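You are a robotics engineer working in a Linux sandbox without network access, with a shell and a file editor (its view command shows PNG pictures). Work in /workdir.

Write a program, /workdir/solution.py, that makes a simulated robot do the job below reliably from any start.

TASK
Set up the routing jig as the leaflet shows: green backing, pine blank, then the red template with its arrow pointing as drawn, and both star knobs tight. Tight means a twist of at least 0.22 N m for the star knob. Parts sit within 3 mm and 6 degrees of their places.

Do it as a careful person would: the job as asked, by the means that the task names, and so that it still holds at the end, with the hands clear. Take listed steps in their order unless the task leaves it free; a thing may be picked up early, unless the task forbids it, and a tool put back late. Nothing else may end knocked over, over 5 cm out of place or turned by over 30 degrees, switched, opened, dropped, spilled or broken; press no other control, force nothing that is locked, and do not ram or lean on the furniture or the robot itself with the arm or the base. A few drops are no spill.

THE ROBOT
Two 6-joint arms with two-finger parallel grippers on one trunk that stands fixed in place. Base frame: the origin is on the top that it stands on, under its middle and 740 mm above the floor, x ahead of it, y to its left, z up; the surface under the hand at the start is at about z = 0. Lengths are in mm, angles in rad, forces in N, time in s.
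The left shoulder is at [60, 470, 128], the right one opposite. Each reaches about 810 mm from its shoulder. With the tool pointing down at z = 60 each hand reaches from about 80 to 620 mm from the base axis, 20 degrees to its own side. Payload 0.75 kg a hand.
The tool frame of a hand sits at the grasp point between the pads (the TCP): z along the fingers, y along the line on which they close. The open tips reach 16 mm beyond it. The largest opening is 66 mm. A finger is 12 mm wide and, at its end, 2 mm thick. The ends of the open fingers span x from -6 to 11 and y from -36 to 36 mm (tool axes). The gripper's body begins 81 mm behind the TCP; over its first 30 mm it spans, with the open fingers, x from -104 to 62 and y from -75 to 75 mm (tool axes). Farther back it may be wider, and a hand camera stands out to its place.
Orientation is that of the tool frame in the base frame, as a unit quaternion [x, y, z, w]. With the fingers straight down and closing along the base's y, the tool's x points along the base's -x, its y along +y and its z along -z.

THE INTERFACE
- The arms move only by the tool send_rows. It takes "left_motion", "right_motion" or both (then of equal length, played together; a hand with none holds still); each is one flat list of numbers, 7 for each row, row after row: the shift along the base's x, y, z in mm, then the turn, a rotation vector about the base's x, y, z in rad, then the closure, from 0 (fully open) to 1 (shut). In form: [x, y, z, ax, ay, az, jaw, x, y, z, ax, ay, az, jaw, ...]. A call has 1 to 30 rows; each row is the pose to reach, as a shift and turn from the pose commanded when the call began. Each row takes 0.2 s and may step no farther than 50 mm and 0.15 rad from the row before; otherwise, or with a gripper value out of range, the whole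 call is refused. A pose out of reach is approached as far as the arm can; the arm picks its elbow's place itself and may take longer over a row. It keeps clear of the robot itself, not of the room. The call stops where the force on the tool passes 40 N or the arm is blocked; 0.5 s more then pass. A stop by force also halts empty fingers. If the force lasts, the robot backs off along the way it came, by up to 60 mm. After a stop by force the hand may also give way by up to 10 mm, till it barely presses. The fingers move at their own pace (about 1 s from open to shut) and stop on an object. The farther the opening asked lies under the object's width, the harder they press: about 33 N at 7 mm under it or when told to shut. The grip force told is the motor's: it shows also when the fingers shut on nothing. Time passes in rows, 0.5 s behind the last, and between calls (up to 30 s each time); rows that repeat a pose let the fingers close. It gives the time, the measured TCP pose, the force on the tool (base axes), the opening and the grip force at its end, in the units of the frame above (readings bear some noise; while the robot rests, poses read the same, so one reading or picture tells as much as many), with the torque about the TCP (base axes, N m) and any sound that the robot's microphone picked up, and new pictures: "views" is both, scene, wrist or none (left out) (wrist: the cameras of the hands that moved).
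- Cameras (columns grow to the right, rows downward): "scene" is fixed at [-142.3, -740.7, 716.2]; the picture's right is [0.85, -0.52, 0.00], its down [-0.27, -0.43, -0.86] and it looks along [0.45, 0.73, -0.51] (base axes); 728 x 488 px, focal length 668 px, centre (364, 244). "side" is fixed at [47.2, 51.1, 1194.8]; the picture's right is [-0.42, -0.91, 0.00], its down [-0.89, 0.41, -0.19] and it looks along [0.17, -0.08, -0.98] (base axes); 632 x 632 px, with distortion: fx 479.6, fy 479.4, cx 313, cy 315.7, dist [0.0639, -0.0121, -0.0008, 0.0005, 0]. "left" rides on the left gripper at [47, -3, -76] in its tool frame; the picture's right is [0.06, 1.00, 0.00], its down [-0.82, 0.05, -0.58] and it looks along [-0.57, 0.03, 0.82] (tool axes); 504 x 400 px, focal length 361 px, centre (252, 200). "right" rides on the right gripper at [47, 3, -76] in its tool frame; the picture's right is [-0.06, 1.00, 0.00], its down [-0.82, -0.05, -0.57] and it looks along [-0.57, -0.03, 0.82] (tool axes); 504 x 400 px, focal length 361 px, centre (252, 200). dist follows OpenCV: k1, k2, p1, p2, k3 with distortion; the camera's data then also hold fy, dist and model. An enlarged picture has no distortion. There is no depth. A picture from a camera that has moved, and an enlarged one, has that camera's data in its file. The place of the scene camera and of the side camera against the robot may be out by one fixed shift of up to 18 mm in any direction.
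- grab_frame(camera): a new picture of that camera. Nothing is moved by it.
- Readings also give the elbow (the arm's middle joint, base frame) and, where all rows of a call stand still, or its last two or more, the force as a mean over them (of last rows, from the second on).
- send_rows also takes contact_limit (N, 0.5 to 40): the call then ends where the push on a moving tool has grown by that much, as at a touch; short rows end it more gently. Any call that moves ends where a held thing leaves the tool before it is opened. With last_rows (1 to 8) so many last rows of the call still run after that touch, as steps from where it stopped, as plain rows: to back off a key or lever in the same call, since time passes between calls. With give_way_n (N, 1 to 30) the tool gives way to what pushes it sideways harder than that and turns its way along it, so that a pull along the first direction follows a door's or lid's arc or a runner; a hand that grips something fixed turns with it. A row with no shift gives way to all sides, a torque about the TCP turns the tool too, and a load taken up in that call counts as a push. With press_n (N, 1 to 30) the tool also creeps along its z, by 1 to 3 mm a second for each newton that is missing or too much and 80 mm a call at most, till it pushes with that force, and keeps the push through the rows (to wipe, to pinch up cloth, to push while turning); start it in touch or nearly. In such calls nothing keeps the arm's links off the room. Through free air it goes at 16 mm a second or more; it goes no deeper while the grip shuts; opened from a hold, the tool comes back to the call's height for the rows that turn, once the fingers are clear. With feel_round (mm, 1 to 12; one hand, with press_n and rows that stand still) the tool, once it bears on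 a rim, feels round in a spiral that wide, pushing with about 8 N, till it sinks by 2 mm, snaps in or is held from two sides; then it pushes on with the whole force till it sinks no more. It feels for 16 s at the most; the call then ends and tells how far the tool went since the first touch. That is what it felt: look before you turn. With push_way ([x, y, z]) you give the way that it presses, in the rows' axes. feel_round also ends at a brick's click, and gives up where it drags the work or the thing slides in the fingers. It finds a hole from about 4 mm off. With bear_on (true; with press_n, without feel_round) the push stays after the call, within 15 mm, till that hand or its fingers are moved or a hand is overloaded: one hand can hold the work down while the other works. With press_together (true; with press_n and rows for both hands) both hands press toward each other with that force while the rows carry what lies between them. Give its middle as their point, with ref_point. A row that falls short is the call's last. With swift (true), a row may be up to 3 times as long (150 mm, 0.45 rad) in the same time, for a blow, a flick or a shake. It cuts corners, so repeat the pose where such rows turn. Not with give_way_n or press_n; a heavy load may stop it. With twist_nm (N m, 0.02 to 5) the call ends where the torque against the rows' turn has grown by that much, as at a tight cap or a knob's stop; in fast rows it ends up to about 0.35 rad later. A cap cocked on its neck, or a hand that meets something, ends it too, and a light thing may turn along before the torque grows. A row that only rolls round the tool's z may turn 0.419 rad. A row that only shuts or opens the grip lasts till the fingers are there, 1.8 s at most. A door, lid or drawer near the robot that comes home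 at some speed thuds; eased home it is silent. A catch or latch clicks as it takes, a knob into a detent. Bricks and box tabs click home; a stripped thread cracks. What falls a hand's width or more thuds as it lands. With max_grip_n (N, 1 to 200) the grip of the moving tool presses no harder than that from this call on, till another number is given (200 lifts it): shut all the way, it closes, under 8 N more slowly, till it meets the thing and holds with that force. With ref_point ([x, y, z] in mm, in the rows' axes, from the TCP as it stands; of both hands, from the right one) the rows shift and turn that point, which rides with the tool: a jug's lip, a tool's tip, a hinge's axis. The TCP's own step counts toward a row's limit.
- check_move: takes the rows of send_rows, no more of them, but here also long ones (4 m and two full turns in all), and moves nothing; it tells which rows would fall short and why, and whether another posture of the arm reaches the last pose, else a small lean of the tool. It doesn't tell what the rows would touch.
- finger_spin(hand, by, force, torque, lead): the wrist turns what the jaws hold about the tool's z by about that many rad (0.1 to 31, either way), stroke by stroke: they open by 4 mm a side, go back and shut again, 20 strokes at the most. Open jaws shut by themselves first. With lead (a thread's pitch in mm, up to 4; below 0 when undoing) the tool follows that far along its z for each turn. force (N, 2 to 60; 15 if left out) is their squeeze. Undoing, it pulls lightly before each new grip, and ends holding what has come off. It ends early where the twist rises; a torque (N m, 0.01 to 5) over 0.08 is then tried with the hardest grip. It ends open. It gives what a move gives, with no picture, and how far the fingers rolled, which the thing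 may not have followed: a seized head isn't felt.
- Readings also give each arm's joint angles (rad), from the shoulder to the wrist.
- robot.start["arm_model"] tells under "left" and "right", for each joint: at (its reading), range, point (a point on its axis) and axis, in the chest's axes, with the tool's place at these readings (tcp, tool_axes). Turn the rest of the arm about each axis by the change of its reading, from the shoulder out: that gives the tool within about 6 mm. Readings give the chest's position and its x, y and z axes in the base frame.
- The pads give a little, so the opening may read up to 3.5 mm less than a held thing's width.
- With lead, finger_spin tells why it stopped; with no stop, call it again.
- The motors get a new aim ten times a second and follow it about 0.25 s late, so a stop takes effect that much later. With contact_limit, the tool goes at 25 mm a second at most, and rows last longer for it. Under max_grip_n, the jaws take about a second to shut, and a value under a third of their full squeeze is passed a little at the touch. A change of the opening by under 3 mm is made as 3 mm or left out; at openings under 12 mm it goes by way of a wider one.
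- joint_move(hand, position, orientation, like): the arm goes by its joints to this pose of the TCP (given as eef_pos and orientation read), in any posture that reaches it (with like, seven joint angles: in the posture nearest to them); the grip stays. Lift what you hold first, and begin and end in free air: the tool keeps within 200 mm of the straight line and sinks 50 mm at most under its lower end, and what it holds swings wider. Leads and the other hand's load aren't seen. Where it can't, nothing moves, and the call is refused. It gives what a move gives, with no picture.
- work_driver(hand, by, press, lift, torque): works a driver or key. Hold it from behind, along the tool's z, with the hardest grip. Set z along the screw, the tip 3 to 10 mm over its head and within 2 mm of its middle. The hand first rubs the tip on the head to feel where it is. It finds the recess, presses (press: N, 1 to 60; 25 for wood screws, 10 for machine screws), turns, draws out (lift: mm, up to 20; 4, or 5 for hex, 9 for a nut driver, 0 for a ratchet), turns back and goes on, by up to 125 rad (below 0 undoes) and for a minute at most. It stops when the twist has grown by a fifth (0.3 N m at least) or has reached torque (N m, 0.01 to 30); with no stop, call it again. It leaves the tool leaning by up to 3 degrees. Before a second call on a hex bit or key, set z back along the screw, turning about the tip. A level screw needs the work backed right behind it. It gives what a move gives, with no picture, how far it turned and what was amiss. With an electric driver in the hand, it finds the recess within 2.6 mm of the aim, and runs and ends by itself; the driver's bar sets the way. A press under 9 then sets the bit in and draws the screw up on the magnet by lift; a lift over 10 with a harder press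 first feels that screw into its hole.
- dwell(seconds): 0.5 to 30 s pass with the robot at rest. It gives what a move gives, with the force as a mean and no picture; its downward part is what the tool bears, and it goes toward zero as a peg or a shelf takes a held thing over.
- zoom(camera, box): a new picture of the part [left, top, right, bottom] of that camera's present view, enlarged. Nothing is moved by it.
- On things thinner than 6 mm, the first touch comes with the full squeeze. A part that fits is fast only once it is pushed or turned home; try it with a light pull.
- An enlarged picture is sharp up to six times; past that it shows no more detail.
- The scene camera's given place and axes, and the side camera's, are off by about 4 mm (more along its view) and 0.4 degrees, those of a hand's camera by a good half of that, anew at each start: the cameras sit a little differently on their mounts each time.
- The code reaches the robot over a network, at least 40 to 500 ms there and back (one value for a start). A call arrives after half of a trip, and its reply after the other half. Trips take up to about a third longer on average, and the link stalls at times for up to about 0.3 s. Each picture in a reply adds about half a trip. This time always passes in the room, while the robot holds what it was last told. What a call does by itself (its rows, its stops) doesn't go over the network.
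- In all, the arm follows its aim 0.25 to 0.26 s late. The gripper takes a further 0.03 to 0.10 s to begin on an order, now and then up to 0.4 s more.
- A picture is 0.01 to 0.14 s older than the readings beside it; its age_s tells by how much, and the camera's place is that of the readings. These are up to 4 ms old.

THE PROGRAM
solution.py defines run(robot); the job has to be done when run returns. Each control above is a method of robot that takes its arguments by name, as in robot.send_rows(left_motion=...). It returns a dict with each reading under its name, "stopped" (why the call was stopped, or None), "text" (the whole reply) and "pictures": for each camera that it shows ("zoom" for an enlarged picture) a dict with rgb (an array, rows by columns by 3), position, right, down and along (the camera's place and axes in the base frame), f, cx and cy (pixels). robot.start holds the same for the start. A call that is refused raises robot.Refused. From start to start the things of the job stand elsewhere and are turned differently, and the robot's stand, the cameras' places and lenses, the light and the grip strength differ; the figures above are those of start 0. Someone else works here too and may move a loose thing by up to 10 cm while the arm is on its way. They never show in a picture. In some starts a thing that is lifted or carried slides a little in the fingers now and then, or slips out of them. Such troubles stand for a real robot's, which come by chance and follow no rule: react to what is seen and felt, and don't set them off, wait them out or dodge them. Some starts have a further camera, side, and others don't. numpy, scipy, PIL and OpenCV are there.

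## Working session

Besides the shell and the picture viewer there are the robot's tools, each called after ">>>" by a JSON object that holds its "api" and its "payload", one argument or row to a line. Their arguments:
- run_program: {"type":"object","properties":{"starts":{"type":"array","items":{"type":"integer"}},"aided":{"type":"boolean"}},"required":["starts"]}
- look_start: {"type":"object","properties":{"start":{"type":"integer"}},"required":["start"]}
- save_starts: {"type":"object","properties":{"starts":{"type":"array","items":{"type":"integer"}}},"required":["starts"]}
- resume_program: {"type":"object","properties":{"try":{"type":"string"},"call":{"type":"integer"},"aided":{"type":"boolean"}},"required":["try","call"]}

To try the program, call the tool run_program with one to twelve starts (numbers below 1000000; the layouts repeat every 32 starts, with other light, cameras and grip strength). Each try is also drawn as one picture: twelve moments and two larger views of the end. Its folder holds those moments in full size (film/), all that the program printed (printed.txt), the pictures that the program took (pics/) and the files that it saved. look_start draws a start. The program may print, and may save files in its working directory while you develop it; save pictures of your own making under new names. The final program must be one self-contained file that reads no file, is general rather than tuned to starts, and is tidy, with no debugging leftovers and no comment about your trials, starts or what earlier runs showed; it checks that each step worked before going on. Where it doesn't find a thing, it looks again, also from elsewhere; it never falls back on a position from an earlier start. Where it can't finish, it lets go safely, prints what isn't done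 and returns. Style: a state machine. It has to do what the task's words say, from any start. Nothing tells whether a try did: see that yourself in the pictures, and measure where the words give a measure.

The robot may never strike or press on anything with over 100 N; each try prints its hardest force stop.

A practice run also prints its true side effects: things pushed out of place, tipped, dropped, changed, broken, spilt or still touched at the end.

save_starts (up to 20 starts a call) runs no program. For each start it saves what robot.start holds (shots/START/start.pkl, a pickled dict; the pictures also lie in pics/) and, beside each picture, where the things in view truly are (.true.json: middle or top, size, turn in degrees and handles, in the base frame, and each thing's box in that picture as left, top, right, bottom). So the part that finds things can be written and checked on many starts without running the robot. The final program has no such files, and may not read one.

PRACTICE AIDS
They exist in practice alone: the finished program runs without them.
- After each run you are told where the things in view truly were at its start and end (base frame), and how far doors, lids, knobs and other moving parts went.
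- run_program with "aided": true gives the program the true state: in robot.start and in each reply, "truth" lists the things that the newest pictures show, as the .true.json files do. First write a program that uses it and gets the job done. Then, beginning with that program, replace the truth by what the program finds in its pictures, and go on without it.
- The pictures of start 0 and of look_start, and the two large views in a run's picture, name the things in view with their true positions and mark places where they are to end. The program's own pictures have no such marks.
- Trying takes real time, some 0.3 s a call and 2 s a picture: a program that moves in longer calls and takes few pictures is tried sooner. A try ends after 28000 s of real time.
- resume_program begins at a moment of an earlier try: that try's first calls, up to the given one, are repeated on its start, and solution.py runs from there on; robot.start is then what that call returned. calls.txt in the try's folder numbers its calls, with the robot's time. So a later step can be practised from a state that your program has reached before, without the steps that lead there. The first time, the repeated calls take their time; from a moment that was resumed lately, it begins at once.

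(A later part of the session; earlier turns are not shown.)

```bash
cd /workdir; cat src/70_job.py
```

```text
# ----------------------------------------------------------------------------
# The job, as a state machine.
# ----------------------------------------------------------------------------

class Step:
    """One part's place on the base, and three heights over it: where the part hangs clear,
    where it enters its close fit, and where the fingers let it go."""

    def __init__(self, name, kind, goal, hover, entry, release):
        self.name, self.kind, self.goal = name, kind, goal
        self.hover, self.entry, self.release = hover, entry, release
        self.thing = None       # the part, once it is in the jig to stay
        self.done = False


PEG_DEPTH = 14.0


def leaflet_steps():
    """The leaflet's steps in their order. The template's arrow points right when the fence is at the back."""
    right = rot_z(-math.pi / 2)
    sides = ("left", "right")
    return ([Step("fence", FENCE, pose([38.4, 0, 24], right), 26, 11, 0.5)]
            + [Step(side + " peg", PEG, pose([*hole, 40 - PEG_DEPTH]), 27, PEG_DEPTH, 0.5)
               for side, hole in zip(sides, PEG_HOLES)]
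            + [Step("backing", BACKING, pose([-0.4, 0, 12], right), 66, 28, 21.5),
               Step("blank", BLANK, pose([-0.4, 0, 31], right), 54, 16, 4),
               Step("template", TEMPLATE, pose([0, 0, 39], right), 38, 26, 1.5)]
            + [Step(side + " collar", COLLAR, pose([*stud, 49]), 30, 18, 1) for side, stud in zip(sides, STUDS)]
            + [Step(side + " knob", KNOB, pose([*stud, 73]), 20, 8, 7) for side, stud in zip(sides, STUDS)])


# Poses for the first look round: the TCP, then yaw, pitch and roll in degrees.
SURVEY = {
    "left": [((260, 300, 300), -20, 0, 0), ((380, 470, 300), 150, 25, 0), ((330, 260, 230), 80, 5, 0),
             ((300, 330, 220), -100, 0, 0), ((400, 330, 290), -170, 20, 0), ((190, 190, 310), -170, 20, 0),
             ((260, 110, 290), -100, 5, 0)],
    "right": [((400, -130, 280), -110, 25, 0), ((230, -20, 230), 10, 0, 20), ((230, -130, 270), 60, 0, 0),
              ((300, -30, 220), 115, -10, 0), ((380, -70, 240), 170, 10, 0)]}
# Poses over the base, in its frame, from which the left arm is calibrated where it has to be exact.
CLOSE_LOOKS = [((38, 0, 85), 180), ((-35, 45, 85), -90), ((0, 80, 115), 0), ((0, -80, 95), 90)]
PARKED = {"left": pose([300, 450, 290], tool_axes(0)), "right": pose([290, -370, 310], tool_axes(0))}
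PARTS = (TEMPLATE, BACKING, BLANK, FENCE, PEG, COLLAR, KNOB)
FLOORS = (0, 19, 38, 57)    # the heights at which a stray part may have come to rest
STROKE = 5.75       # rad: the wrist's range of roll
TWIST = 0.38        # N m beyond the wrist's own friction: well over what counts as tight
PATIENCE = 16       # so many troubles are worked round before the job is given up

State = enum.Enum("State", "SURVEY CHOOSE SEARCH APPROACH DRAG GRASP CARRY INSERT TIGHTEN STOW SET_DOWN "
                           "CHECK RECOVER INSPECT FINISH END")


class Job:
    def __init__(self, robot):
        self.robot = robot
        self.arms = self.left, self.right = Arm(robot, "left"), Arm(robot, "right")
        self.steps = leaflet_steps()
        self.calibration = self.bench = self.step = self.plan = None
        self.held = None        # the pose of the held thing in the tool's frame
        self.missing = None     # a thing that is not where it was thought to be
        self.working = None     # the arm that is not parked
        self.troubles = 0

    def run(self, state=State.SURVEY):
        while state is not State.END:
            note("STATE", state.name, self.step and self.step.name, "t", max(self.left.reply["time"], self.right.reply["time"]))
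            snapshot(self, state)
            try:
                state = getattr(self, state.name.lower())()
            except Stopped as stop:
                print("Stopped:", stop)
                note("STOPPED", stop)
                self.troubles += 1
                state = State.RECOVER if self.troubles < 2 * PATIENCE else State.FINISH

    # --- Moving and looking

    def go(self, arm, tool, opening=None):
        """Bring a hand to a pose through the air, with the other arm out of the way."""
        if self.working not in (None, arm):
            self.park()
        self.working = arm
        load = None if self.held is None else apply(self.held, self.plan.thing.kind.points)
        solids = self.bench.solids(*([] if load is None else [self.plan.thing]))
        arm.travel(route(arm, tool, solids, max(arm.width, opening or 0), load), opening)

    def park(self):
        self.go(self.working, PARKED[self.working.side], FULL_OPENING)
        self.working = None

    def align(self, arm, tool, points, within, deep=3.0, tries=8):
        """Go to a pose, again and again, till the points lie close enough to their places."""
        for count in range(tries):
            ease = 1 + count / tries
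            if arm.miss(tool, points) < within * ease and abs(arm.tool[2, 3] - tool[2, 3]) < deep * ease:
                break
            arm.line(tool, 12)
        note("align", count, np.round(arm.tool[:3, 3] - tool[:3, 3], 2), round(arm.miss(tool, points), 2), np.round(arm.force))

    def look(self, arm, tag=""):
        self.robot.tag = tag
        return View(arm, arm.picture(), arm.q, arm.width)

    def look_at(self, point, distance, heading=None):
        """A list with one view of a point, or none if no hand gets one."""
        for arm in sorted(self.arms, key=lambda arm: np.linalg.norm(point - arm.chain.shoulder) - 150 * (arm is self.working)):
            tool = viewpoint(arm, point, distance, self.bench.solids(), heading)
            if tool is not None:
                self.go(arm, tool, FULL_OPENING)
                return [self.look(arm, "at")]
        return []

    def look_round(self, point, distance, count):
        """Views of a point from several sides."""
        views = self.look_at(point, distance)
        first = yaw_of(views[0].tool) + math.pi if views else 0.0
        for turn in range(1, count):
            views += self.look_at(point, distance, first + turn * 2 * math.pi / count)
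        return views

    def tour(self, arm):
        """Take pictures from all of an arm's survey poses, and learn its camera from them."""
        shots = []
        for place, *angles in SURVEY[arm.side]:
            tool = pose(place, tool_axes(*np.radians(angles)))
            if arm.joints_for(tool, 0.0) is None:
                continue
            if self.bench:
                self.go(arm, tool, FULL_OPENING)
            else:
                arm.travel([arm.joints_for(tool, 0.0)], FULL_OPENING)
            self.robot.tag = "view"
            shots.append((arm.picture(), arm.q))
        return learn_camera(arm, shots)

    # --- What is known of the things

    def loose(self, kind):
        return [thing for thing in self.bench.things if thing.kind is kind and thing.loose]

    def wanted(self, kind):
        return sum(step.kind is kind and not step.thing for step in self.steps)

    def take_stock(self, kind, views, floors):
        """Note the loose things of a kind that the views show, in place of those thought to be there."""
        wanted = self.wanted(kind)
        fits = detect(kind, views, self.bench.solids(fixed_only=True), floors)[:wanted] if wanted and views else []
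        found = [Thing(kind, level(kind, fit.pose)) for fit in fits]
        for old in self.loose(kind):
            self.bench.things.remove(old)
            if len(found) < wanted and all(np.linalg.norm(old.middle - new.middle) > 15 for new in found):
                found.append(old)
        self.bench.things += found
        note("stock", kind.name, [(np.round(t.middle, 1), round(lean_of(t.pose) * 57.3)) for t in found], [(round(f.support, 2), round(f.merit)) for f in fits])

    def add_fixture(self, kind, place):
        self.bench.things.append(Thing(kind, place, loose=False))

    def give_up_for_lost(self):
        self.missing = self.plan.thing
        self.bench.things.remove(self.missing)
        self.troubles += 1
        return State.SEARCH

    def holding(self):
        return self.plan.grasp.width - 5 < self.plan.arm.width < self.plan.grasp.width + 3

    def measure_held(self, doubt=0.25, tag=""):
        """Find how the thing sits in the fingers, which fix its middle plane: as before, or slid."""
        if not self.holding():
            raise Stopped(f"the {self.plan.thing.kind.name} has left the fingers")
        kind, view = self.plan.thing.kind, self.look(self.plan.arm, tag)
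        carry = carried(inverse(self.held) @ pose(PAD))
        spin = 6 if kind is KNOB else 0.7
        spreads = [spread_of(doubt, 0.3, doubt, 0.3, doubt, spin * doubt + 0.1), spread_of(3, 0.5, 2.5, 1, 4, spin),
                   spread_of(8, 0.7, 5, 4, 12, spin)]
        best = None
        for spread in spreads:
            fit = Fit(kind, view.tool @ self.held, carry @ spread @ carry.T, [view], tries=60, widest=50)
            note("held", np.round(six_of(inverse(view.tool) @ fit.pose @ inverse(self.held)) * [1, 1, 1, 57.3, 57.3, 57.3], 2),
                 "s%.2f n%.2f m%.1f" % (fit.support, fit.seen, fit.merit), "w", view.arm.width)
            if best is None or fit.merit > best.merit + 1.5:
                best = fit
        keep(view, kind, best.pose)
        if best.support > 0.5:
            self.held = inverse(view.tool) @ best.pose

    def tool_for(self, target):
        """The tool's pose that brings the held thing to a target; a round thing may have any spin."""
        if self.plan.thing.kind.round:
            spin = (target @ self.plan.grasp.tool)[:3, :3] @ self.held[:3, :3]
            axis = np.cross(spin[:, 2], target[:3, 2])
            target = pose(target[:3, 3], rot_of(unit(axis) * math.asin(min(np.linalg.norm(axis), 1))) @ spin)
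        return target @ inverse(self.held)

    def in_place(self, step, views, slack=0.0):
        """Whether the views show a step's part in its place."""
        kind, goal = step.kind, self.calibration.base @ step.goal
        spins = (0, 20, 40) if kind is KNOB else (0,)
        fit = max((Fit(kind, goal @ pose(rotation=rot_z(rad(spin))), spread_of(1.5, 1.5, 2.5, 2, 2, 4 * len(spins) - 3),
                       views, tries=60) for spin in spins), key=lambda fit: fit.merit)
        note("placed", step.name, np.round(apply(inverse(goal) @ fit.pose, kind.middle) - kind.middle, 2), "%.1f deg s%.2f n%.2f" % (lean_of(inverse(goal) @ fit.pose) * 57.3, fit.support, fit.seen))
        keep(views[-1], kind, fit.pose)
        return fit.support > 0.55 - slack / 20 and self.at_goal(step, fit.pose, slack)

    def at_goal(self, step, place, slack=0.0):
        kind, back = step.kind, inverse(self.calibration.base @ step.goal)
        shift = apply(back @ place, kind.middle) - kind.middle
        turn = lean_of(place) if kind.round else min(np.linalg.norm(vector_of((back @ like)[:3, :3]))
                                                     for like in alike(kind, place))
        return np.hypot(*shift[:2]) < 2.8 + slack / 2 and abs(shift[2]) < 3 + slack and turn < rad(6 + slack)

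    def tick_off(self, thing):
        thing.pose, thing.loose = self.calibration.base @ self.step.goal, False
        self.step.thing, self.step.done = thing, True
        return State.CHOOSE

    # --- The states

    def survey(self):
        """Raise both hands, look round, calibrate on the base, and find all parts."""
        self.bench = None
        for arm in (self.right, self.left):
            self.working, tool, shoulder = arm, arm.tool, arm.chain.shoulder
            out = (tool[:3, 3] - shoulder) * [1, 1, 0]
            up = pose(shoulder * [1, 1, 0] + out * min(1, 400 / np.linalg.norm(out)) + UP * 300, tool[:3, :3])
            stops = [arm.joints_for(stop, 0.0) for stop in (up, PARKED[arm.side])]
            arm.travel([q for q in stops if q is not None], FULL_OPENING)
            arm.learn_play()
        views = self.tour(self.left)
        self.calibration = Calibration(self.arms, rough_base(views)[1])
        self.calibration.learn(views)
        if len(self.calibration.sightings) < 2:
            raise Stopped("the base is not to be seen")
        self.bench = Bench(self.calibration)
        self.add_fixture(LEAFLET, find_leaflet(self.calibration.base, views).pose)
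        for place, yaw in CLOSE_LOOKS:
            tool = self.calibration.base @ pose(place, tool_axes(rad(yaw)))
            q = self.left.joints_for(tool)
            if q is not None and min(clearances(self.left, q, FULL_OPENING, self.bench.solids())) > 5:
                self.go(self.left, tool)
                views.append(self.look(self.left, "low"))
        self.calibration.learn(views)
        more = self.tour(self.right)
        self.calibration.learn(more)
        views += more
        self.bench.things[0].pose = find_leaflet(self.calibration.base, views).pose
        for fit in detect(HOLDER, views, self.bench.solids(), [0])[:1]:
            self.add_fixture(HOLDER, level(HOLDER, fit.pose))
        for kind in PARTS:
            self.take_stock(kind, views, [REST.height if kind is TEMPLATE else 0])
        for thing in self.loose(TEMPLATE):
            self.add_fixture(REST, raised(thing.pose, -TEMPLATE.height))
        note("calib", np.round(self.calibration.base[:2, 3], 1), len(self.calibration.sightings), self.left.play * 1e3, self.right.play * 1e3, self.left.offset, self.right.offset)
        return State.CHOOSE

    def choose(self):
        """Plan the first step that is still to do."""
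        self.step = next((step for step in self.steps if not step.done), None)
        if self.step is None:
            return State.INSPECT
        if self.troubles > PATIENCE:
            return State.FINISH
        if self.step.thing:
            return State.APPROACH
        things = self.loose(self.step.kind)
        for thing in things:
            if self.step.kind is not KNOB and self.at_goal(self.step, thing.pose):
                return self.tick_off(thing)
        planners = [Planner(self.bench, thing, self.step) for thing in things]
        plans = [planner.plan() for planner in planners]
        if not any(plans):
            plans = [planner.make_room() for planner in planners]
        if not any(plans):
            self.troubles += 3
            return State.SEARCH
        self.plan = min(filter(None, plans), key=lambda plan: plan.cost)
        self.plan.thing.pose = self.plan.seen_as
        note("plan", self.plan.arm.side, round(self.plan.cost, 2), self.plan.installs, np.round(self.plan.seen_as[:3, 3]),
             np.round(self.plan.grasp.tool[:3, 3], 1), np.round(self.plan.target[:3, 3]))
        return State.APPROACH

    def search(self):
        """Look for a part: first round where it was last, then all over the bench."""
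        missing, self.missing = self.missing, None
        kind = missing.kind if missing else self.step.kind
        if missing:
            known = len(self.loose(kind))
            self.take_stock(kind, self.look_round(missing.middle * [1, 1, 0], 310, 2), FLOORS)
            if len(self.loose(kind)) > known:
                return State.CHOOSE
        views = []
        for column, x in enumerate((170, 340, 510)):
            for y in range(-140, 600, 175)[::(-1) ** column]:
                views += self.look_at(np.array([x, y, 0.0]), 340, 2.4 * self.troubles)
        for other in PARTS:
            self.take_stock(other, views, FLOORS if other is kind else [REST.height if other is TEMPLATE else 0])
        return State.CHOOSE

    def approach(self):
        """Hover over the part and measure it from near by."""
        plan, kind = self.plan, self.plan.thing.kind
        self.go(plan.arm, plan.thing.pose @ plan.grasp.entry @ pose(-UP * APPROACH), FULL_OPENING)
        view, resting = self.look(plan.arm, "near"), lean_of(plan.thing.pose) < 0.01
        depth, tilt = (0.8, 0.7) if resting and plan.thing.middle[2] < 21 else (2, 2.5)
        fit = Fit(kind, plan.thing.pose, spread_of(2, 2, depth, tilt, tilt, 12 if kind is KNOB else 2), [view], tries=40)
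        note("near", np.round(six_of(inverse(plan.thing.pose) @ fit.pose) * [1, 1, 1, 57.3, 57.3, 57.3], 2), "s%.2f n%.2f" % (fit.support, fit.seen))
        keep(view, kind, fit.pose)
        if fit.support > 0.5:
            plan.thing.pose = level(kind, fit.pose) if kind.round and resting else fit.pose
        elif not self.step.thing:
            return self.give_up_for_lost()
        return State.TIGHTEN if self.step.thing else State.DRAG if plan.drags else State.GRASP

    def drag(self):
        """Press the fingertips on the part and draw it to where it can be taken."""
        plan, arm = self.plan, self.plan.arm
        tool, shift = plan.thing.pose @ plan.grasp.tool, (plan.target - plan.seen_as)[:3, 3]
        arm.line(raised(tool, 5), 12, opening=plan.grasp.opening)
        self.align(arm, raised(tool, 1), [PAD], 2, 1.5, 3)
        before = arm.tool
        arm.wipe(shift, 5)
        moved = (arm.tool - before)[:3, 3] * [1, 1, 0]
        note("dragged", shift, moved, arm.force)
        arm.line(raised(arm.tool, APPROACH), 12)
        plan.thing.pose = shifted(plan.thing.pose, moved)
        return self.give_up_for_lost()

    def grasp(self):
        """Lower the fingers round the part, shut them and lift it."""
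        plan, arm = self.plan, self.plan.arm
        tool = plan.thing.pose @ plan.grasp.entry
        depth = max(16 - apply(inverse(plan.grasp.entry), plan.thing.kind.hulls[0])[:, 2].min(), 0)
        ready = tool @ pose(-UP * min(depth + 5, 25))
        arm.line(ready, 12, opening=plan.grasp.opening)
        self.align(arm, ready, [PAD], 1.2, 4, 3)
        self.align(arm, tool, [PAD], 1.0, 1.4, 5)
        arm.grip(0)
        note("shut", arm.width, np.round(six_of(inverse(tool) @ arm.tool) * [1, 1, 1, 57.3, 57.3, 57.3], 2))
        if not self.holding():
            raise Stopped(f"the fingers did not shut on the {plan.thing.kind.name}")
        self.held = pose((inverse(arm.tool) @ tool)[:3, 3] * [1, 0, 1]) @ inverse(plan.grasp.tool)
        arm.line(raised(arm.tool, 16), 6, rest=0, relax=False)
        arm.line(raised(tool, 40))
        self.measure_held(0.6, "lifted")
        return State.CARRY

    def carry(self):
        """Bring the part over its target."""
        plan = self.plan
        self.go(plan.arm, self.tool_for(raised(plan.target, self.step.hover if plan.installs else 25)))
        return State.INSERT if plan.installs else State.SET_DOWN

    def insert(self):
        """Line the part up with its place and bring it in; if it will not go, try again with a wider search."""
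        plan, arm, step, kind = self.plan, self.left, self.step, self.step.kind
        for attempt in range(3):
            if kind is KNOB:
                arm.roll(arm.roll_left - STROKE, 0)
                plan.target = pose(plan.target[:3, 3], rot_z(yaw_of(arm.tool @ inverse(plan.grasp.tool))))
            self.measure_held(tag="hover")
            tool = self.tool_for(plan.target)
            ends = apply(self.held, [[x * kind.size[0] * (not kind.round), 0, -kind.height] for x in (-0.4, 0.4)])
            if step.hover - step.entry > 25:
                self.align(arm, raised(tool, step.hover - 6), ends, 0.9)
            self.align(arm, raised(tool, step.entry + 3), ends, 0.45)
            if kind is KNOB and self.start_thread(tool, attempt):
                plan.thing.pose, plan.thing.loose, step.thing = arm.tool @ self.held, False, plan.thing
                self.held = None
                return State.TIGHTEN
            if kind is not KNOB and self.seat(tool, attempt):
                self.let_go(step.hover - step.release + 15)
                return State.CHECK
            arm.line(raised(tool, step.hover))
        self.troubles += 2
        return State.STOW

    def lower(self, tool, height):
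        """Push down to a height over a pose, and tell how far the hand was held back."""
        self.left.line(raised(tool, height), 3, pressing=True)
        note("down", height, np.round(self.left.tool[:3, 3] - raised(tool, height)[:3, 3], 2), np.round(self.left.force))
        return self.left.tool[2, 3] - tool[2, 3] - height

    def seat(self, tool, attempt):
        """Lower the held part into its fit, feeling for the way if need be. Tell whether it went in."""
        arm, step = self.left, self.step
        hangs_free = step.kind in (BACKING, BLANK)
        if not hangs_free or self.lower(tool, max(step.release, step.entry - 8)) > 3:
            arm.feel(3 + attempt, 8)
        if hangs_free and step.release + 2 < arm.tool[2, 3] - tool[2, 3] < step.entry - 4:
            self.lower(tool, step.release)
        self.measure_held(tag="down")
        off = inverse(self.plan.target) @ arm.tool @ self.held
        note("reached", np.round(six_of(off) * [1, 1, 1, 57.3, 57.3, 57.3], 2), np.round(arm.force))
        return off[2, 3] < step.entry - 3.5

    def start_thread(self, tool, attempt):
        """Press the knob on its stud and turn it once. Tell by a light pull whether the thread has taken."""
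        arm = self.left
        if attempt:
            arm.feel(1 + attempt, 6)
        self.lower(tool, self.step.entry - 6)
        arm.roll(arm.roll_left, 0)
        pressed = arm.tool
        arm.line(raised(pressed, 8), 3, pressing=True)
        note("pull", np.round(pressed[:3, 3] - tool[:3, 3], 2), np.round(arm.tool[:3, 3] - pressed[:3, 3], 2), np.round(arm.force))
        return self.holding() and arm.tool[2, 3] - pressed[2, 3] < 3.5

    def tighten(self):
        """Turn the knob down stroke by stroke; where it resists, twist on in small steps till it is tight."""
        arm, knob, grasp = self.left, self.plan.thing, self.plan.grasp
        place, flat = raised(self.plan.target, 2.5)[:3, 3], math.pi / 3
        idle, most = [], 0.0
        for _ in range(16):
            askew = wrap(yaw_of(arm.tool @ inverse(grasp.tool)) - yaw_of(knob.pose), flat)
            arm.roll(askew - (STROKE - arm.roll_left + askew) // flat * flat, grasp.opening)
            self.align(arm, pose(place, rot_z(yaw_of(arm.tool @ inverse(grasp.tool)))) @ grasp.tool, [PAD], 1.8, 2.5, 3)
            if arm.roll(arm.roll_left, 0, twist_nm=0.15):
                for _ in range(int(min(arm.roll_left, 1.3) / 0.12)):
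                    arm.roll(0.12, 0, 0.06)
                    most = max(most, arm.twist - np.median(idle or [0.1]))
                    note("twist", arm.twist, arm.width, most)
                    if most > TWIST:
                        break
            else:
                idle.append(arm.twist)
            note("stroke", round(arm.q[5], 2), arm.twist, arm.width, np.round(arm.tool[:3, 3] - place, 1), np.round(arm.force))
            knob.pose = pose(place, rot_z(yaw_of(arm.tool @ inverse(grasp.tool))))
            if most > TWIST:
                break
        if most < 0.75 * TWIST:
            self.troubles += PATIENCE // 2
            raise Stopped(f"the {self.step.name} does not get tight")
        self.let_go(40)
        return State.CHECK

    def let_go(self, height):
        arm = self.plan.arm
        if self.held is not None:
            self.plan.thing.pose, self.held = arm.tool @ self.held, None
        arm.grip(self.plan.grasp.opening)
        arm.line(arm.tool @ pose(-UP * height), 12)

    def stow(self):
        """Find a free spot for the held part, to take it afresh from there."""
        plan = Planner(self.bench, self.plan.thing, self.step).put_away(self.plan.arm, self.plan.grasp)
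        if plan is None:
            return State.FINISH
        self.plan = plan
        return State.CARRY

    def set_down(self):
        """Stand the part on a free spot, to take it again with another grasp or the other hand."""
        plan, arm = self.plan, self.plan.arm
        self.measure_held(tag="hover")
        tool = self.tool_for(plan.target)
        self.align(arm, raised(tool, 5), [PAD], 3, 2.5, 3)
        for depth in (1.5, 4):
            if arm.tool[2, 3] > tool[2, 3] + 0.7 and arm.force[2] < 5:
                arm.line(raised(tool, -depth), 3)
        note("set", np.round(arm.tool[:3, 3] - tool[:3, 3], 2), np.round(arm.force))
        self.let_go(APPROACH)
        plan.thing.pose = level(plan.thing.kind, plan.thing.pose)
        return State.CHOOSE

    def check(self):
        """See that the part lies in its place; if in doubt, look from other sides as well."""
        step, slack = self.step, 2.5 * (self.step.kind is KNOB)
        self.left.grip(FULL_OPENING)
        views = [self.look(self.left, "placed")]
        if self.in_place(step, views, slack):
            return self.tick_off(self.plan.thing)
        views += self.look_round(apply(self.plan.target, step.kind.middle), 190, 2)
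        if self.in_place(step, views, slack):
            return self.tick_off(self.plan.thing)
        print(f"The {step.name} is not in its place.")
        return State.FINISH if step.thing else self.give_up_for_lost()

    def recover(self):
        """After a stop or a lost part: get clear, and take up the work where it stands."""
        arm = self.working
        if self.held is not None:
            arm.grip(0)
            if self.holding():
                arm.line(raised(arm.tool, 25))
                return State.STOW if self.plan.installs and self.troubles % 2 == 0 else State.CARRY
            self.plan.thing.pose, self.held = arm.tool @ self.held, None
            arm.line(raised(arm.tool, 30))
            over_place = np.linalg.norm((self.plan.thing.pose - self.plan.target)[:2, 3]) < 8
            return State.CHECK if self.plan.installs and over_place and self.step.kind is not KNOB else self.give_up_for_lost()
        if arm and arm.tool[2, 3] < 160:
            arm.grip(max(arm.opening, self.plan.grasp.opening if self.plan else FULL_OPENING))
            arm.line(arm.tool @ pose(-UP * APPROACH))
        return State.CHOOSE if self.bench and self.step else State.SURVEY

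    def inspect(self):
        """Look the whole jig over once more."""
        views = self.look_round(apply(self.calibration.base, [0, 0, 40]), 270, 2)
        for step in self.steps:
            if step.kind in (TEMPLATE, KNOB) and views:
                step.done = self.in_place(step, views, 4)
        return State.FINISH

    def finish(self):
        """Let go of what is still held, low over what is under it; bring the hand clear; tell what is not done."""
        try:
            if self.held is not None:
                self.working.touch_down()
                self.let_go(APPROACH)
            if self.working and self.bench:
                self.park()
        except Stopped as stop:
            print("Stopped:", stop)
        undone = [step.name for step in self.steps if not step.done]
        print("Not done: " + ", ".join(undone) if undone else "The jig is set up.")
        return State.END


def run(robot):
    Job(robot).run()
```

```bash
cd /workdir; cat src/20_arm.py; cat src/60_plan.py
```

```text
# ----------------------------------------------------------------------------
# The arm: kinematics, and moves that allow for its sag and friction.
# ----------------------------------------------------------------------------

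JOINTS = [0, 1, 3, 4, 5, 6]
FULL_OPENING = 66.0
HEADINGS = (-1.13, 1.325)   # beyond these readings of the first joint the robot's own guard halts the arm


class Stopped(Exception):
    """A move ended early: the arm met something, or its load left the fingers."""


class Chain:
    """Closed-form kinematics of one arm, with the sizes that the robot tells."""

    def __init__(self, model, chest):
        points = np.array(model["point"]) + chest
        self.shoulder = points[1]
        self.sign = math.copysign(1, model["axis"][0][2])
        self.upper = np.linalg.norm(points[3] - points[1])
        self.fore = np.linalg.norm(points[5] - points[3])
        self.hand = np.linalg.norm(np.array(model["tcp"]) + chest - points[5])
        upper = rot_z(-self.sign * model["at"][0]) @ (points[3] - points[1])
        self.crank = math.atan2(upper[0], upper[2]) - model["at"][1]
        self.limits = np.array(model["range"])[JOINTS]

    def links(self, q):
        """The elbow, the wrist and the tool's pose."""
        s = self.sign
        turn = rot_z(s * q[0])
        elbow = self.shoulder + turn @ rot_y(q[1] + self.crank)[:, 2] * self.upper
        fore = turn @ rot_y(q[1] + q[2])
        wrist = elbow + fore[:, 2] * self.fore
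        axes = fore @ rot_z(s * q[3]) @ rot_y(q[4]) @ rot_z(s * q[5])
        return elbow, wrist, pose(wrist + axes[:, 2] * self.hand, axes)

    def forward(self, q):
        return self.links(q)[2]

    def solve(self, tool):
        """The joint angles of a tool pose, or None where the arm is too short."""
        s = self.sign
        w = tool[:3, 3] - tool[:3, 2] * self.hand - self.shoulder
        heading, out = math.atan2(w[1], w[0]), math.hypot(w[0], w[1])
        cosine = (w @ w - self.upper ** 2 - self.fore ** 2) / (2 * self.upper * self.fore)
        if abs(cosine) > 1:
            return None
        bend = math.acos(cosine)
        upper = math.atan2(out, w[2]) - math.atan2(
            self.fore * math.sin(bend), self.upper + self.fore * cosine)
        r = (rot_z(heading) @ rot_y(upper + bend)).T @ tool[:3, :3]
        return np.array([s * heading, upper - self.crank, bend + self.crank,
                         s * math.atan2(r[1, 2], r[0, 2]), math.acos(np.clip(r[2, 2], -1, 1)),
                         s * math.atan2(r[2, 1], -r[2, 0])])

    def sag(self, q):
        """How far the arm's own weight draws each joint from its command."""
        elbow, wrist, tool = self.links(q)
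        out = rot_z(self.sign * q[0])[:, 0]
        hand = tool[:3, 3] - 125 * tool[:3, 2] - 15 * tool[:3, 0]
        beyond_elbow = ((wrist - elbow) / 2 + hand - elbow) @ out
        beyond_shoulder = beyond_elbow + 2.8 * (elbow - self.shoulder) @ out
        return np.array([0, 2.2e-5 * beyond_shoulder, 2.2e-5 * beyond_elbow, 0, 0, 0])


class Arm:
    """One arm. Its methods take and give true poses, not those that the motors read."""

    def __init__(self, robot, side):
        self.robot, self.side = robot, side
        self.chain = Chain(robot.start["arm_model"][side], np.array(robot.start["chest position"]))
        self.offset = np.zeros(6)       # true joint angles less the readings
        self.play = np.array([4.0, 10.0, 8.0, 2.5, 2.0, 6.0]) / 1000
        self.wind = np.zeros(6)         # how far each command leads its joint
        self.opening = FULL_OPENING
        self.grey = np.zeros(3)         # the bench's colour in this hand's camera
        self.read(robot.start)
        self.mount = inverse(self.tool) @ told_pose(robot.start["pictures"][side])
        self.first_mount = self.mount   # the camera's pose in the tool's frame, before calibration

    def read(self, reply):
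        """Take in a reply. The joint angles are coarse and the told axes noisy: blend them."""
        q = np.array(reply[self.side + "_joint angles"])[JOINTS]
        told = pose(reply[self.side + "_eef_pos"],
                    Rotation.from_quat(reply[self.side + "_orientation"]).as_matrix())
        back = inverse(self.chain.forward(q))
        slope = np.array([six_of(back @ self.chain.forward(q + step)) for step in np.eye(6) * 1e-4]).T / 1e-4
        weight = 1 / np.array([0.12, 0.12, 0.12, 0.002, 0.002, 0.002])
        self.q = q + np.linalg.lstsq(np.vstack([slope * weight[:, None], np.eye(6) / 0.0007]),
                                     np.r_[six_of(back @ told) * weight, np.zeros(6)], rcond=None)[0]
        self.reply = reply
        self.width = reply[self.side + "_grip_width"]
        self.force = np.array(reply[self.side + "_force"])
        self.twist = reply[self.side + "_wrist_torque"][2]

    @property
    def tool(self):
        return self.chain.forward(self.q + self.offset)

    def joints_for(self, tool, margin=0.06):
        """The readings at which the tool truly has this pose; None if out of range."""
        q = self.chain.solve(tool)
        if q is None:
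            return None
        q = q - self.offset
        low, high = self.chain.limits.T
        awkward = (q[2] - self.chain.crank < 0.25 or q[4] < 0.25 or abs(q[3]) > 1.7
                   or not HEADINGS[0] + margin / 5 < q[0] < HEADINGS[1] - margin / 5)
        return None if awkward or (q < low + margin).any() or (q > high - margin).any() else q

    @property
    def command(self):
        return self.chain.forward(self.q + self.wind - self.chain.sag(self.q))

    def may_go(self, tool, opening):
        """Whether the robot's guard lets the hand come down to this pose."""
        close = [np.linalg.norm((tool[:3, 3] - middle)[:2]) < reach
                 for middle, reach in ((self.chain.shoulder, 260), (np.zeros(3), 170))]
        if not any(close):
            return True
        goal, first, rows = self.joints_for(tool, 0.0), self.command, []
        clear = self.joints_for(pose(self.chain.shoulder * [1, 1, 0] + [330, 0, 250], tool_axes(0)), 0.0)
        clear[[0, 5]] = goal[[0, 5]]
        for q in self.swing(self.q, clear, 120.0) + self.swing(clear, goal, 60.0):
            aim = self.chain.forward(q)
            rows += [*(aim - first)[:3, 3], *vector_of(aim[:3, :3] @ first[:3, :3].T), 1 - opening / FULL_OPENING]
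        reply = self.robot.check_move(**{self.side + "_motion": [float(v) for v in rows]})
        return "fall short" not in reply["text"]

    def send(self, aims, opening, **options):
        """Run through commanded poses, and tell what stopped the arm, if anything."""
        first, jaw = self.command, float(np.clip(1 - opening / FULL_OPENING, 0, 1))
        self.opening = opening
        for start in range(0, len(aims), 30):
            rows = [float(value) for aim in aims[start:start + 30]
                    for value in (*(aim - first)[:3, 3], *vector_of(aim[:3, :3] @ first[:3, :3].T), jaw)]
            try:
                self.read(self.robot.send_rows(**{self.side + "_motion": rows, "views": "none", **options}))
            except self.robot.Refused as refusal:
                raise Stopped(refusal)
            if self.reply["stopped"] or "out of reach" in self.reply["text"]:
                self.wind = self.chain.sag(self.q)
                return self.reply["stopped"] or "out of reach"
            first = aims[start:start + 30][-1]
        return None

    def follow(self, path, opening=None, rest=1, relax=True, pressing=False):
        """Run through a list of joint readings, each joint's command leading it by its friction.

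        With relax, a last row takes that lead back, so that the joints do not creep on.
        With pressing, the hand may be held back by what it touches.
        """
        previous, wind, commands = self.q, self.wind, []
        for q in path:
            wind = np.clip(wind + self.play * (q - previous) / 0.0005, -self.play, self.play)
            commands.append(q + wind - self.chain.sag(q))
            previous = q
        commands += commands[-1:] * rest + [commands[-1] - wind] * relax
        aims = [self.command]
        for command in commands:
            last, aim = aims[-1], self.chain.forward(command)
            shift, turn = aim[:3, 3] - last[:3, 3], vector_of(last[:3, :3].T @ aim[:3, :3])
            parts = math.ceil(max(np.linalg.norm(shift) / 48, np.linalg.norm(turn) / 0.145, 1))
            aims += [pose(last[:3, 3] + shift * t, last[:3, :3] @ rot_of(turn * t))
                     for t in np.arange(1, parts + 1) / parts]
        stop = self.send(aims[1:], self.opening if opening is None else opening)
        if stop:
            raise Stopped(stop)
        lead = wind + previous - self.q
        self.wind = (lead if pressing else np.clip(lead, -self.play, self.play)) - wind * relax

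    def feel(self, width, force):
        """Press down, feel round for a hole, and push on till the hand sinks no more."""
        stop = self.send([self.command], self.opening, press_n=force, feel_round=width, push_way=[0, 0, -1])
        note("feel", stop)

    def wipe(self, shift, force):
        """Press down on what is under the fingertips, and keep pressing along a shift."""
        count = math.ceil(np.linalg.norm(shift) / 5)
        steps = np.r_[0, 0, 0, np.arange(1, count + 1) / count, 1]
        stop = self.send([shifted(self.command, shift * t) for t in steps], self.opening, press_n=force, push_way=[0, 0, -1])
        note("wipe", stop, self.reply["text"][-300:])
        self.wind = self.chain.sag(self.q)

    def touch_down(self):
        """Sink straight down till the hand or its load bears on something."""
        drops = np.arange(10, self.tool[2, 3] + 10, 10)
        self.send([raised(self.command, -drop) for drop in drops], self.opening, contact_limit=8)

    def roll(self, angle, opening, step=0.41, **options):
        """Set the fingers, then turn the hand about its own axis. Tell whether a twist ended the turn."""
        count, commanded = int(abs(angle) / step) + 1, self.q + self.wind
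        stop = self.send([self.command @ pose(rotation=rot_z(angle * row / count))
                          for row in range(opening == self.opening, count + 1)], opening, **options)
        if stop and "torque" not in stop:
            raise Stopped(stop)
        if not stop:
            self.wind = np.r_[(commanded - self.q)[:5], math.copysign(self.play[5], self.chain.sign * angle)]
        return bool(stop)

    @property
    def roll_left(self):
        """How far the hand can still turn about its own axis, clockwise as seen from the wrist."""
        return self.chain.limits[5, 1] - 0.15 - self.chain.sign * self.q[5]

    def learn_play(self):
        """Rock all joints to and fro to learn how far friction lets each one trail."""
        middle, swing = self.q, np.array([1, -1, -1, 1, 1, 1]) * 0.02
        misses = []
        for way in (1, -1, 1, -1):
            goal = middle + way * swing
            self.follow([self.q + (goal - self.q) * t for t in (1 / 3, 2 / 3, 1)], relax=False)
            misses.append((goal - self.q) * np.sign(way * swing))
        before = self.play
        self.play = np.clip(before + np.mean(misses[1:], axis=0) / 2, 0.0005, 0.03)
        self.wind = -np.sign(swing) * self.play

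    def swing(self, start, goal, step=40.0):
        """The joint readings along a way that swings round the shoulder."""
        chain, ends = self.chain, []
        for q in (start, goal):
            m, back = chain.forward(q), rot_z(-chain.sign * q[0])
            ends.append((back @ (m[:3, 3] - chain.shoulder), back @ m[:3, :3] @ rot_z(-chain.sign * q[5])))
        lean, change = vector_of(ends[0][1].T @ ends[1][1]), goal - start
        length = math.hypot(change[0] * max(ends[0][0][0], ends[1][0][0]), np.linalg.norm(ends[1][0] - ends[0][0]))
        turn = math.hypot(change[0] - change[5], np.linalg.norm(lean))
        count = math.ceil(max(length, turn * 320, 1) / step)
        path = []
        for t in np.arange(1, count + 1) / count:
            q = start + t * change
            heading = rot_z(chain.sign * q[0])
            between = chain.solve(pose(chain.shoulder + heading @ (ends[0][0] * (1 - t) + ends[1][0] * t),
                                       heading @ ends[0][1] @ rot_of(lean * t) @ rot_z(chain.sign * q[5])))
            if between is not None:
                between[5] = q[5] + wrap(between[5] - q[5])
            path.append(q if between is None else between)
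        return path

    def travel(self, stops, opening=None):
        """Go through free air by way of some joint readings."""
        path, start = [], self.q
        for goal in stops:
            path += self.swing(start, goal) + [goal]
            start = goal
        self.follow(path, opening, rest=0)

    def line(self, tool, speed=15.0, **options):
        """Move straight to a pose, by at most speed mm a row."""
        start = self.tool
        shift, turn = tool[:3, 3] - start[:3, 3], vector_of(start[:3, :3].T @ tool[:3, :3])
        count = min(24, math.ceil(max(np.linalg.norm(shift) / speed, np.linalg.norm(turn) / 0.08, 1)))
        path = [self.chain.solve(pose(start[:3, 3] + shift * t, start[:3, :3] @ rot_of(turn * t)))
                for t in np.arange(1, count + 1) / count]
        self.follow([q - self.offset for q in path if q is not None] or [self.q], **options)

    def miss(self, tool, points):
        """How far points that ride with the tool lie sideways from their places at this pose."""
        return np.linalg.norm((apply(self.tool, points) - apply(tool, points))[:, :2], axis=1).max()

    def grip(self, opening):
        self.follow([self.q], opening, rest=2, relax=False)

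    def picture(self):
        return self.robot.grab_frame(camera=self.side)["pictures"][self.side]


def told_pose(picture):
    u, _, vt = np.linalg.svd(np.array([picture[k] for k in ("right", "down", "along")]).T)
    return pose(picture["position"], u @ vt)


# ----------------------------------------------------------------------------
# The bench as far as it is known, and ways to take and carry things across it.
# ----------------------------------------------------------------------------

# What stands round the base: the walls to its left and behind it, and the next job to its right.
SURROUNDINGS = [block(2000, 200, -100, 900, 0, 504), block(200, 2400, -100, 900, 460, 0),
                block(112, 62, -18, 13, 20, -425), block(90, 20, -18, 110, 20, -428),
                block(135, 135, -18, 176, -10, -600), block(220, 560, -18, 250, 260, -750)]
BENCH_TOP = [block(3000, 3000, -200, 0)]
POST = [rod(54, 0, 45), rod(36, 0, 120), rod(28, 0, 600, -8)]
ARM_FOOT = [rod(106, 0, 14), rod(70, 0, 80), rod(58, 0, 165)]
PAD = np.array([3.3, 0, 11])        # the middle of the pads' grip, in the tool's frame


def finger_points():
    """Points on one shut finger and its carrier, each with the room that it needs."""
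    rows = []
    for back in (0, 3, 6, 10, 14, 19, 25, 32, 40, 50, 62, 76):
< truncated lines 292-380 >
...roll=roll))
    if kind is FENCE:
        grasps += [Grasp(1 + abs(along) / 20 + abs(pitch) / 40, (along, 0, -12),
                         rot_x(math.pi / 2) @ tool_axes(yaw, rad(pitch)), 24, pad=PAD + UP)
                   for yaw in (0, math.pi) for along in (0, 20, -20, 38, -38) for pitch in (0, 20, -20, 40, -40, 50, -50)]
    body = Solids([(np.eye(4), kind.solids)])
    return sorted((grasp for grasp in grasps if (body.distance(apply(grasp.tool, HAND[:, :3])) > HAND[:, 3] + 3).all()),
                  key=lambda grasp: grasp.cost)


def touches_on(thing):
    """Ways to set both fingertips on top of a long thing, to drag it."""
    body = apply(thing.pose, thing.kind.hulls[0])
    top = pose([*body.mean(0)[:2], body[:, 2].max()], rot_z(yaw_of(thing.pose)))
    back = inverse(thing.pose) @ top
    return [Grasp(abs(pitch) / 20, back[:3, 3], back[:3, :3] @ tool_axes(rad(yaw), rad(pitch)), 27,
                  pad=np.array([3.4 - 4.9 * np.sign(pitch), 0, 16.1]))
            for pitch in (0, 15, -15, 30, -30) for yaw in (90, -90, 0, 180)[:2 if thing.kind is FENCE else 4]]


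class Bench:
    """All that is known to stand on the bench."""

    def __init__(self, calibration):
        self.calibration, self.things = calibration, []

    def solids(self, *without, fixed_only=False):
        base = self.calibration.base
        placed = [(np.eye(4), BENCH_TOP + POST), (base, BASE.solids + SURROUNDINGS)]
        placed += [(pose(arm.chain.shoulder * [1, 1, 0]), ARM_FOOT) for arm in self.calibration.arms]
        return Solids(placed + [(thing.pose, thing.kind.solids) for thing in self.things
                                if thing not in without and not (fixed_only and thing.loose)])


def clearances(arm, q, opening, solids, load=None):
    """The room left round the fingers, the rest of the arm, and a load given as points in the tool's frame."""
    true = q + arm.offset
    elbow, wrist, tool = arm.chain.links(true)
    fingers = FINGER[:, :3] + [0, opening / 2, 0]
    riding = [fingers, fingers * [1, -1, 1], HAND[:, :3]] + ([] if load is None else [load])
    upper = rot_z(arm.chain.sign * true[0]) @ rot_y(true[1])
    links = np.vstack([np.linspace(elbow, wrist, 7),
                       arm.chain.shoulder + np.array([[-22, 42, 305], [-22, -42, 305]]) @ upper.T])
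    away = solids.distance(np.vstack([links, apply(tool, np.vstack(riding))]))
    on_links, on_fingers, on_hand, on_load = np.split(away, np.cumsum([len(links), 2 * len(FINGER), len(HAND)]))
    return ((on_fingers - np.tile(FINGER[:, 3], 2)).min(),
            min((on_hand - HAND[:, 3]).min(), on_links[:7].min() - 50, on_links[7:].min() - 6),
            on_load.min(initial=1e3))


def strain(arm, tool, openings, solids, lift):
    """A cost for working at this pose, after coming down by lift (a shift); infinite if there is no room."""
    q, above = arm.joints_for(tool), arm.joints_for(shifted(tool, lift))
    if q is None or above is None or abs(q[5] - above[5]) > 1 or abs(q[5]) > 2.85:
        return math.inf
    fingers, rest = 1e3, 1e3
    for joints, opening in [(q, opening) for opening in openings] + [(above, FULL_OPENING)]:
        room = clearances(arm, joints, opening, solids)
        fingers, rest = min(fingers, room[0]), min(rest, room[1])
        if min(fingers, rest) < 0:
            return math.inf
    return (max(0, 1 - fingers / 5) ** 2 + 2 * max(0, 1 - rest / 20) ** 2 + 0.1 * abs(q[5])
            + 2 * max(0, 0.55 - (q[2] - arm.chain.crank)))


class Plan:
    """An arm takes a thing with a grasp and brings it to a target: its place in the jig, or a resting spot."""

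    def __init__(self, cost, arm, thing, seen_as, grasp, target, installs=False, drags=False):
        self.cost, self.arm, self.thing, self.seen_as = cost, arm, thing, seen_as
        self.grasp, self.target, self.installs, self.drags = grasp, target, installs, drags


APPROACH = 50.0     # how far over a thing the hand stops to look


class Planner:
    """Plans for one thing, with all else standing where it is."""

    def __init__(self, bench, thing, step, *ignored):
        self.bench, self.thing, self.kind, self.step = bench, thing, thing.kind, step
        self.solids, self.grasps = bench.solids(thing, *ignored), grasps_of(thing.kind)
        self.left, self.right = bench.calibration.arms
        self.known = {}

    def best_of(self, arm, grasp, place, drop=None):
        """The cheapest of a pose's likenesses, as (cost, pose): to take the thing there, or to leave it after a drop."""
        key = (arm, grasp, place.tobytes(), drop)
            options = [(math.inf, place, None)]
            for like in alike(self.kind, place, any_spin=bool(drop)):
                tool = like @ (grasp.tool if drop else grasp.entry)
                if tool[2, 2] < -0.45 and abs(tool[2, 1]) < 0.55:
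                    lift = UP * drop if drop else -tool[:3, 2] * APPROACH
                    options.append((strain(arm, tool, (grasp.opening, grasp.width), self.solids, lift), like, tool))
            options.sort(key=lambda option: option[0])
            self.known[key] = next((cost, like) for cost, like, tool in options
                                   if cost == math.inf or arm.may_go(tool, grasp.opening))

    def move(self, arm, start, target, installs=False):
        """The best plan that takes the thing from one pose to another with one grasp, or None."""
        best = None
        for grasp in self.grasps:
            if best and grasp.cost >= best.cost - 0.3:
                break
            if grasp.installs or not installs:
                taking, seen_as = self.best_of(arm, grasp, start)
                if taking < math.inf:
                    release = raised(target, self.step.release) if installs else target
                    leaving, left_as = self.best_of(arm, grasp, release, self.step.hover if installs else 40)
                    cost = grasp.cost + taking + leaving
                    if cost < (best.cost if best else math.inf):
                        best = Plan(cost, arm, self.thing, seen_as, grasp, target @ inverse(release) @ left_as, installs)
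        return best

    def install(self, start):
        return self.move(self.left, start, self.bench.calibration.base @ self.step.goal, True)

    def spots(self, arm, turn, count):
        """Roomy poses, in the given attitude, that this arm and the left one reach. A board may lie on the holder."""
        grid = np.stack(np.meshgrid(np.arange(130, 460, 20.0), np.arange(-110, 520, 20.0)), -1).reshape(-1, 2)
        away = np.array([np.linalg.norm(grid - one.chain.shoulder[:2], axis=1) for one in (arm, self.left)])
        ahead = np.abs(grid[:, 1] - self.left.chain.shoulder[1]) < 3.4 * (grid[:, 0] - self.left.chain.shoulder[0])
        usable = (away.max(0) < 575) & (away.min(0) > 260) & ahead
        grid, away = grid[usable], away.max(0)[usable]
        sides = self.solids.above_bench()
        room = sides.distance(np.c_[grid, np.full(len(grid), 6.0)])
        detour = np.linalg.norm(grid - self.thing.pose[:2, 3], axis=1)
        worth = np.minimum(room, 70) - 0.25 * np.maximum(away - 530, 0) - 0.03 * detour
        options = []
        while len(options) < count and worth.max() > -20:
            i = np.argmax(worth)
            for yaw in np.radians(np.arange(0, 180, 30))[:1 if self.kind.round and turn[2, 2] > 0.9 else 6]:
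                place = pose(rotation=rot_z(yaw) @ turn)
                points = apply(place, self.kind.points)
                place[:3, 3] = [*(grid[i] - apply(place, self.kind.middle)[:2]), -points[:, 2].min()]
                gap = sides.distance(points + place[:3, 3]).min()
                if gap > 10:
                    options.append((worth[i] + min(gap, 40), place))
            worth[np.linalg.norm(grid - grid[i], axis=1) < 35] = -math.inf
        spots = [place for _, place in sorted(options, key=lambda option: -option[0])]
        if self.kind in BOARDS:
            tops = [raised(thing.pose, self.kind.height) for thing in self.bench.things if thing.kind is HOLDER]
            spots += [top for top in tops if sides.distance(apply(raised(top, 4), self.kind.points)).min() > 3]
        return spots

    def by_way_of(self, start, turn, onward):
        """The best plan to a resting spot from which the function onward finds a further plan."""
        plans = []
        for arm in (self.left, self.right):
            if any(self.best_of(arm, grasp, start)[0] < math.inf for grasp in self.grasps):
                moves = (self.move(arm, start, spot) for spot in self.spots(arm, turn, 20))
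                pairs = ((plan, onward(plan.target)) for plan in moves if plan)
                for plan, further in itertools.islice((pair for pair in pairs if pair[1]), 3):
                    plan.cost += 5 + further.cost
                    plans.append(plan)
        return min(plans, key=lambda plan: plan.cost, default=None)

    def put_away(self, arm, grasp):
        """A plan that stands the thing, which is held with this grasp, on a free spot."""
        for spot in self.spots(arm, np.eye(3), 30):
            cost, left_as = self.best_of(arm, grasp, spot, 40)
            if cost < math.inf:
                return Plan(cost, arm, self.thing, self.thing.pose, grasp, left_as)
        return None

    def stand_up(self, start):
        """A plan that leads to the jig by way of a spot where the thing stands upright."""
        plan = self.by_way_of(start, np.eye(3), self.install)
        if plan is None and self.kind is FENCE and abs(start[2, 0]) < 0.7 and start[2, 2] < 0.7:
            # One grasp cannot roll the fence from its side on to its pins: it goes by way of its end.
            return self.by_way_of(start, rot_y(-math.pi / 2), self.stand_up)
        return plan

    def onward(self, start):
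        return self.install(start) or self.stand_up(start)

    def drag(self):
        """A plan that drags a long thing over the bench to where it can be taken."""
        start, sides = self.thing.pose, self.solids.above_bench()
        points = apply(raised(start, 3), self.kind.points)
        if self.kind.round or points[:, 2].max() > 30:
            return None
        least = min(sides.distance(points).min() - 0.5, 2)
        for length, heading in itertools.product((14, 28, 45, 80), np.radians(np.arange(0, 360, 45))):
            shift = rot_z(yaw_of(start) + heading)[:, 0] * length
            if min(sides.distance(points + shift * t).min() for t in np.linspace(0, 1, 8)) < least:
                continue
            for touch, arm in itertools.product(touches_on(self.thing), (self.left, self.right)):
                tools = (start @ touch.tool, shifted(start @ touch.tool, shift))
                if all(strain(arm, tool, [touch.opening], self.solids, UP * APPROACH) < 2
                       and arm.may_go(tool, touch.opening) for tool in tools):
                    if self.onward(shifted(start, 0.7 * shift)):
                        return Plan(12, arm, self.thing, start, touch, shifted(start, shift), drags=True)
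                    break
        return None

    def plan(self):
        """The first move of the shortest way from the thing's pose to its place in the jig, or None."""
        start = self.thing.pose
        return self.onward(start) or self.drag() or self.by_way_of(start, attitude(start), self.stand_up)

    def make_room(self):
        """A plan that moves away a loose neighbour which is in the way, or None."""
        others = [other for other in self.bench.things if other.loose and other is not self.thing]
        for other in sorted(others, key=lambda other: np.linalg.norm(other.middle - self.thing.middle))[:4]:
            def frees(spot):
                moved = Bench(self.bench.calibration)
                moved.things = self.bench.things + [Thing(other.kind, spot)]
                return Planner(moved, self.thing, self.step, other).plan()

            if Planner(self.bench, self.thing, self.step, other).plan():
                plan = Planner(self.bench, other, None).by_way_of(other.pose, attitude(other.pose), frees)
                if plan:
                    return plan
        return None


def attitude(place):
    """How a thing rests, whatever its heading: upright, or on one of its sides."""
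    flat = 0 if abs(place[2, 0]) < 0.7 else 1
    return np.round(rot_z(flat * math.pi / 2 - math.atan2(place[1, flat], place[0, flat])) @ place[:3, :3])


def route(arm, goal, solids, opening, load=None):
    """The stops of a clear way through the air to a pose of the tool."""
    end = arm.joints_for(goal, 0.0)

    def room(q):
        return min(clearances(arm, q, opening, solids, load))

    def over(q, height, drawn_in):
        tool = arm.chain.forward(q + arm.offset)
        out = (tool[:3, 3] - arm.chain.shoulder) * [1, 1, 0]
        way = unit(out) * np.sign(380 - np.linalg.norm(out))
        for shift in range(drawn_in, 200, 20):
            stop = arm.joints_for(shifted(tool, way * shift + UP * max(height - tool[2, 3], 0)))
            if stop is not None and room(stop) > 5:
                return stop
        return q

    def least_room(stops):
        path = [q for a, b in zip([arm.q] + stops, stops) for q in arm.swing(a, b, 25.0)]
        ease = np.minimum(np.arange(1, len(path) + 1), np.arange(len(path))[::-1])
        return min(room(q) - min(22, min(ends) + 6 * steps) for q, steps in zip(path, ease))

    ends = (room(arm.q) - 1, room(end) - 1)
    best = (least_room([end]), [end])
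    for height, drawn_in in itertools.product((130, 170, 220, 280), (0, 60, 120)):
        if best[0] >= 0:
            break
        first, last = over(arm.q, height, drawn_in), over(end, height, drawn_in)
        for stops in ([first, end], [last, end], [first, last, end]):
            margin = least_room(stops)
            if best[0] < 0 and margin > best[0] + 0.5:
                best = (margin, stops)
    return best[1]


def viewpoint(arm, point, distance, solids, heading=None):
    """A pose of the tool from which its camera sees a point between the fingertips, from about this far."""
    options = []
    for yaw, pitch, nearer in itertools.product(np.radians(np.arange(0, 360, 20)), (0, 12, 25), (1, 0.8, 0.65)):
        axes = tool_axes(yaw, rad(pitch))
        ray = axes @ arm.mount[:3, :3] @ unit([0, -0.2, 1])
        tool = pose(point - ray * distance * nearer - axes @ arm.mount[:3, 3], axes)
        q = arm.joints_for(tool)
        if q is not None:
            turn = abs(q[5] - arm.q[5]) if heading is None else 3 * abs(wrap(yaw - heading))
            options.append((0.4 * turn + 4 * (1 - nearer) - pitch / 50, q, tool))
    for _, q, tool in sorted(options, key=lambda option: option[0]):
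        if min(clearances(arm, q, FULL_OPENING, solids)) > 15 and not solids.hide((tool @ arm.mount)[:3, 3], point + UP * 25):
            return tool
    return None
```

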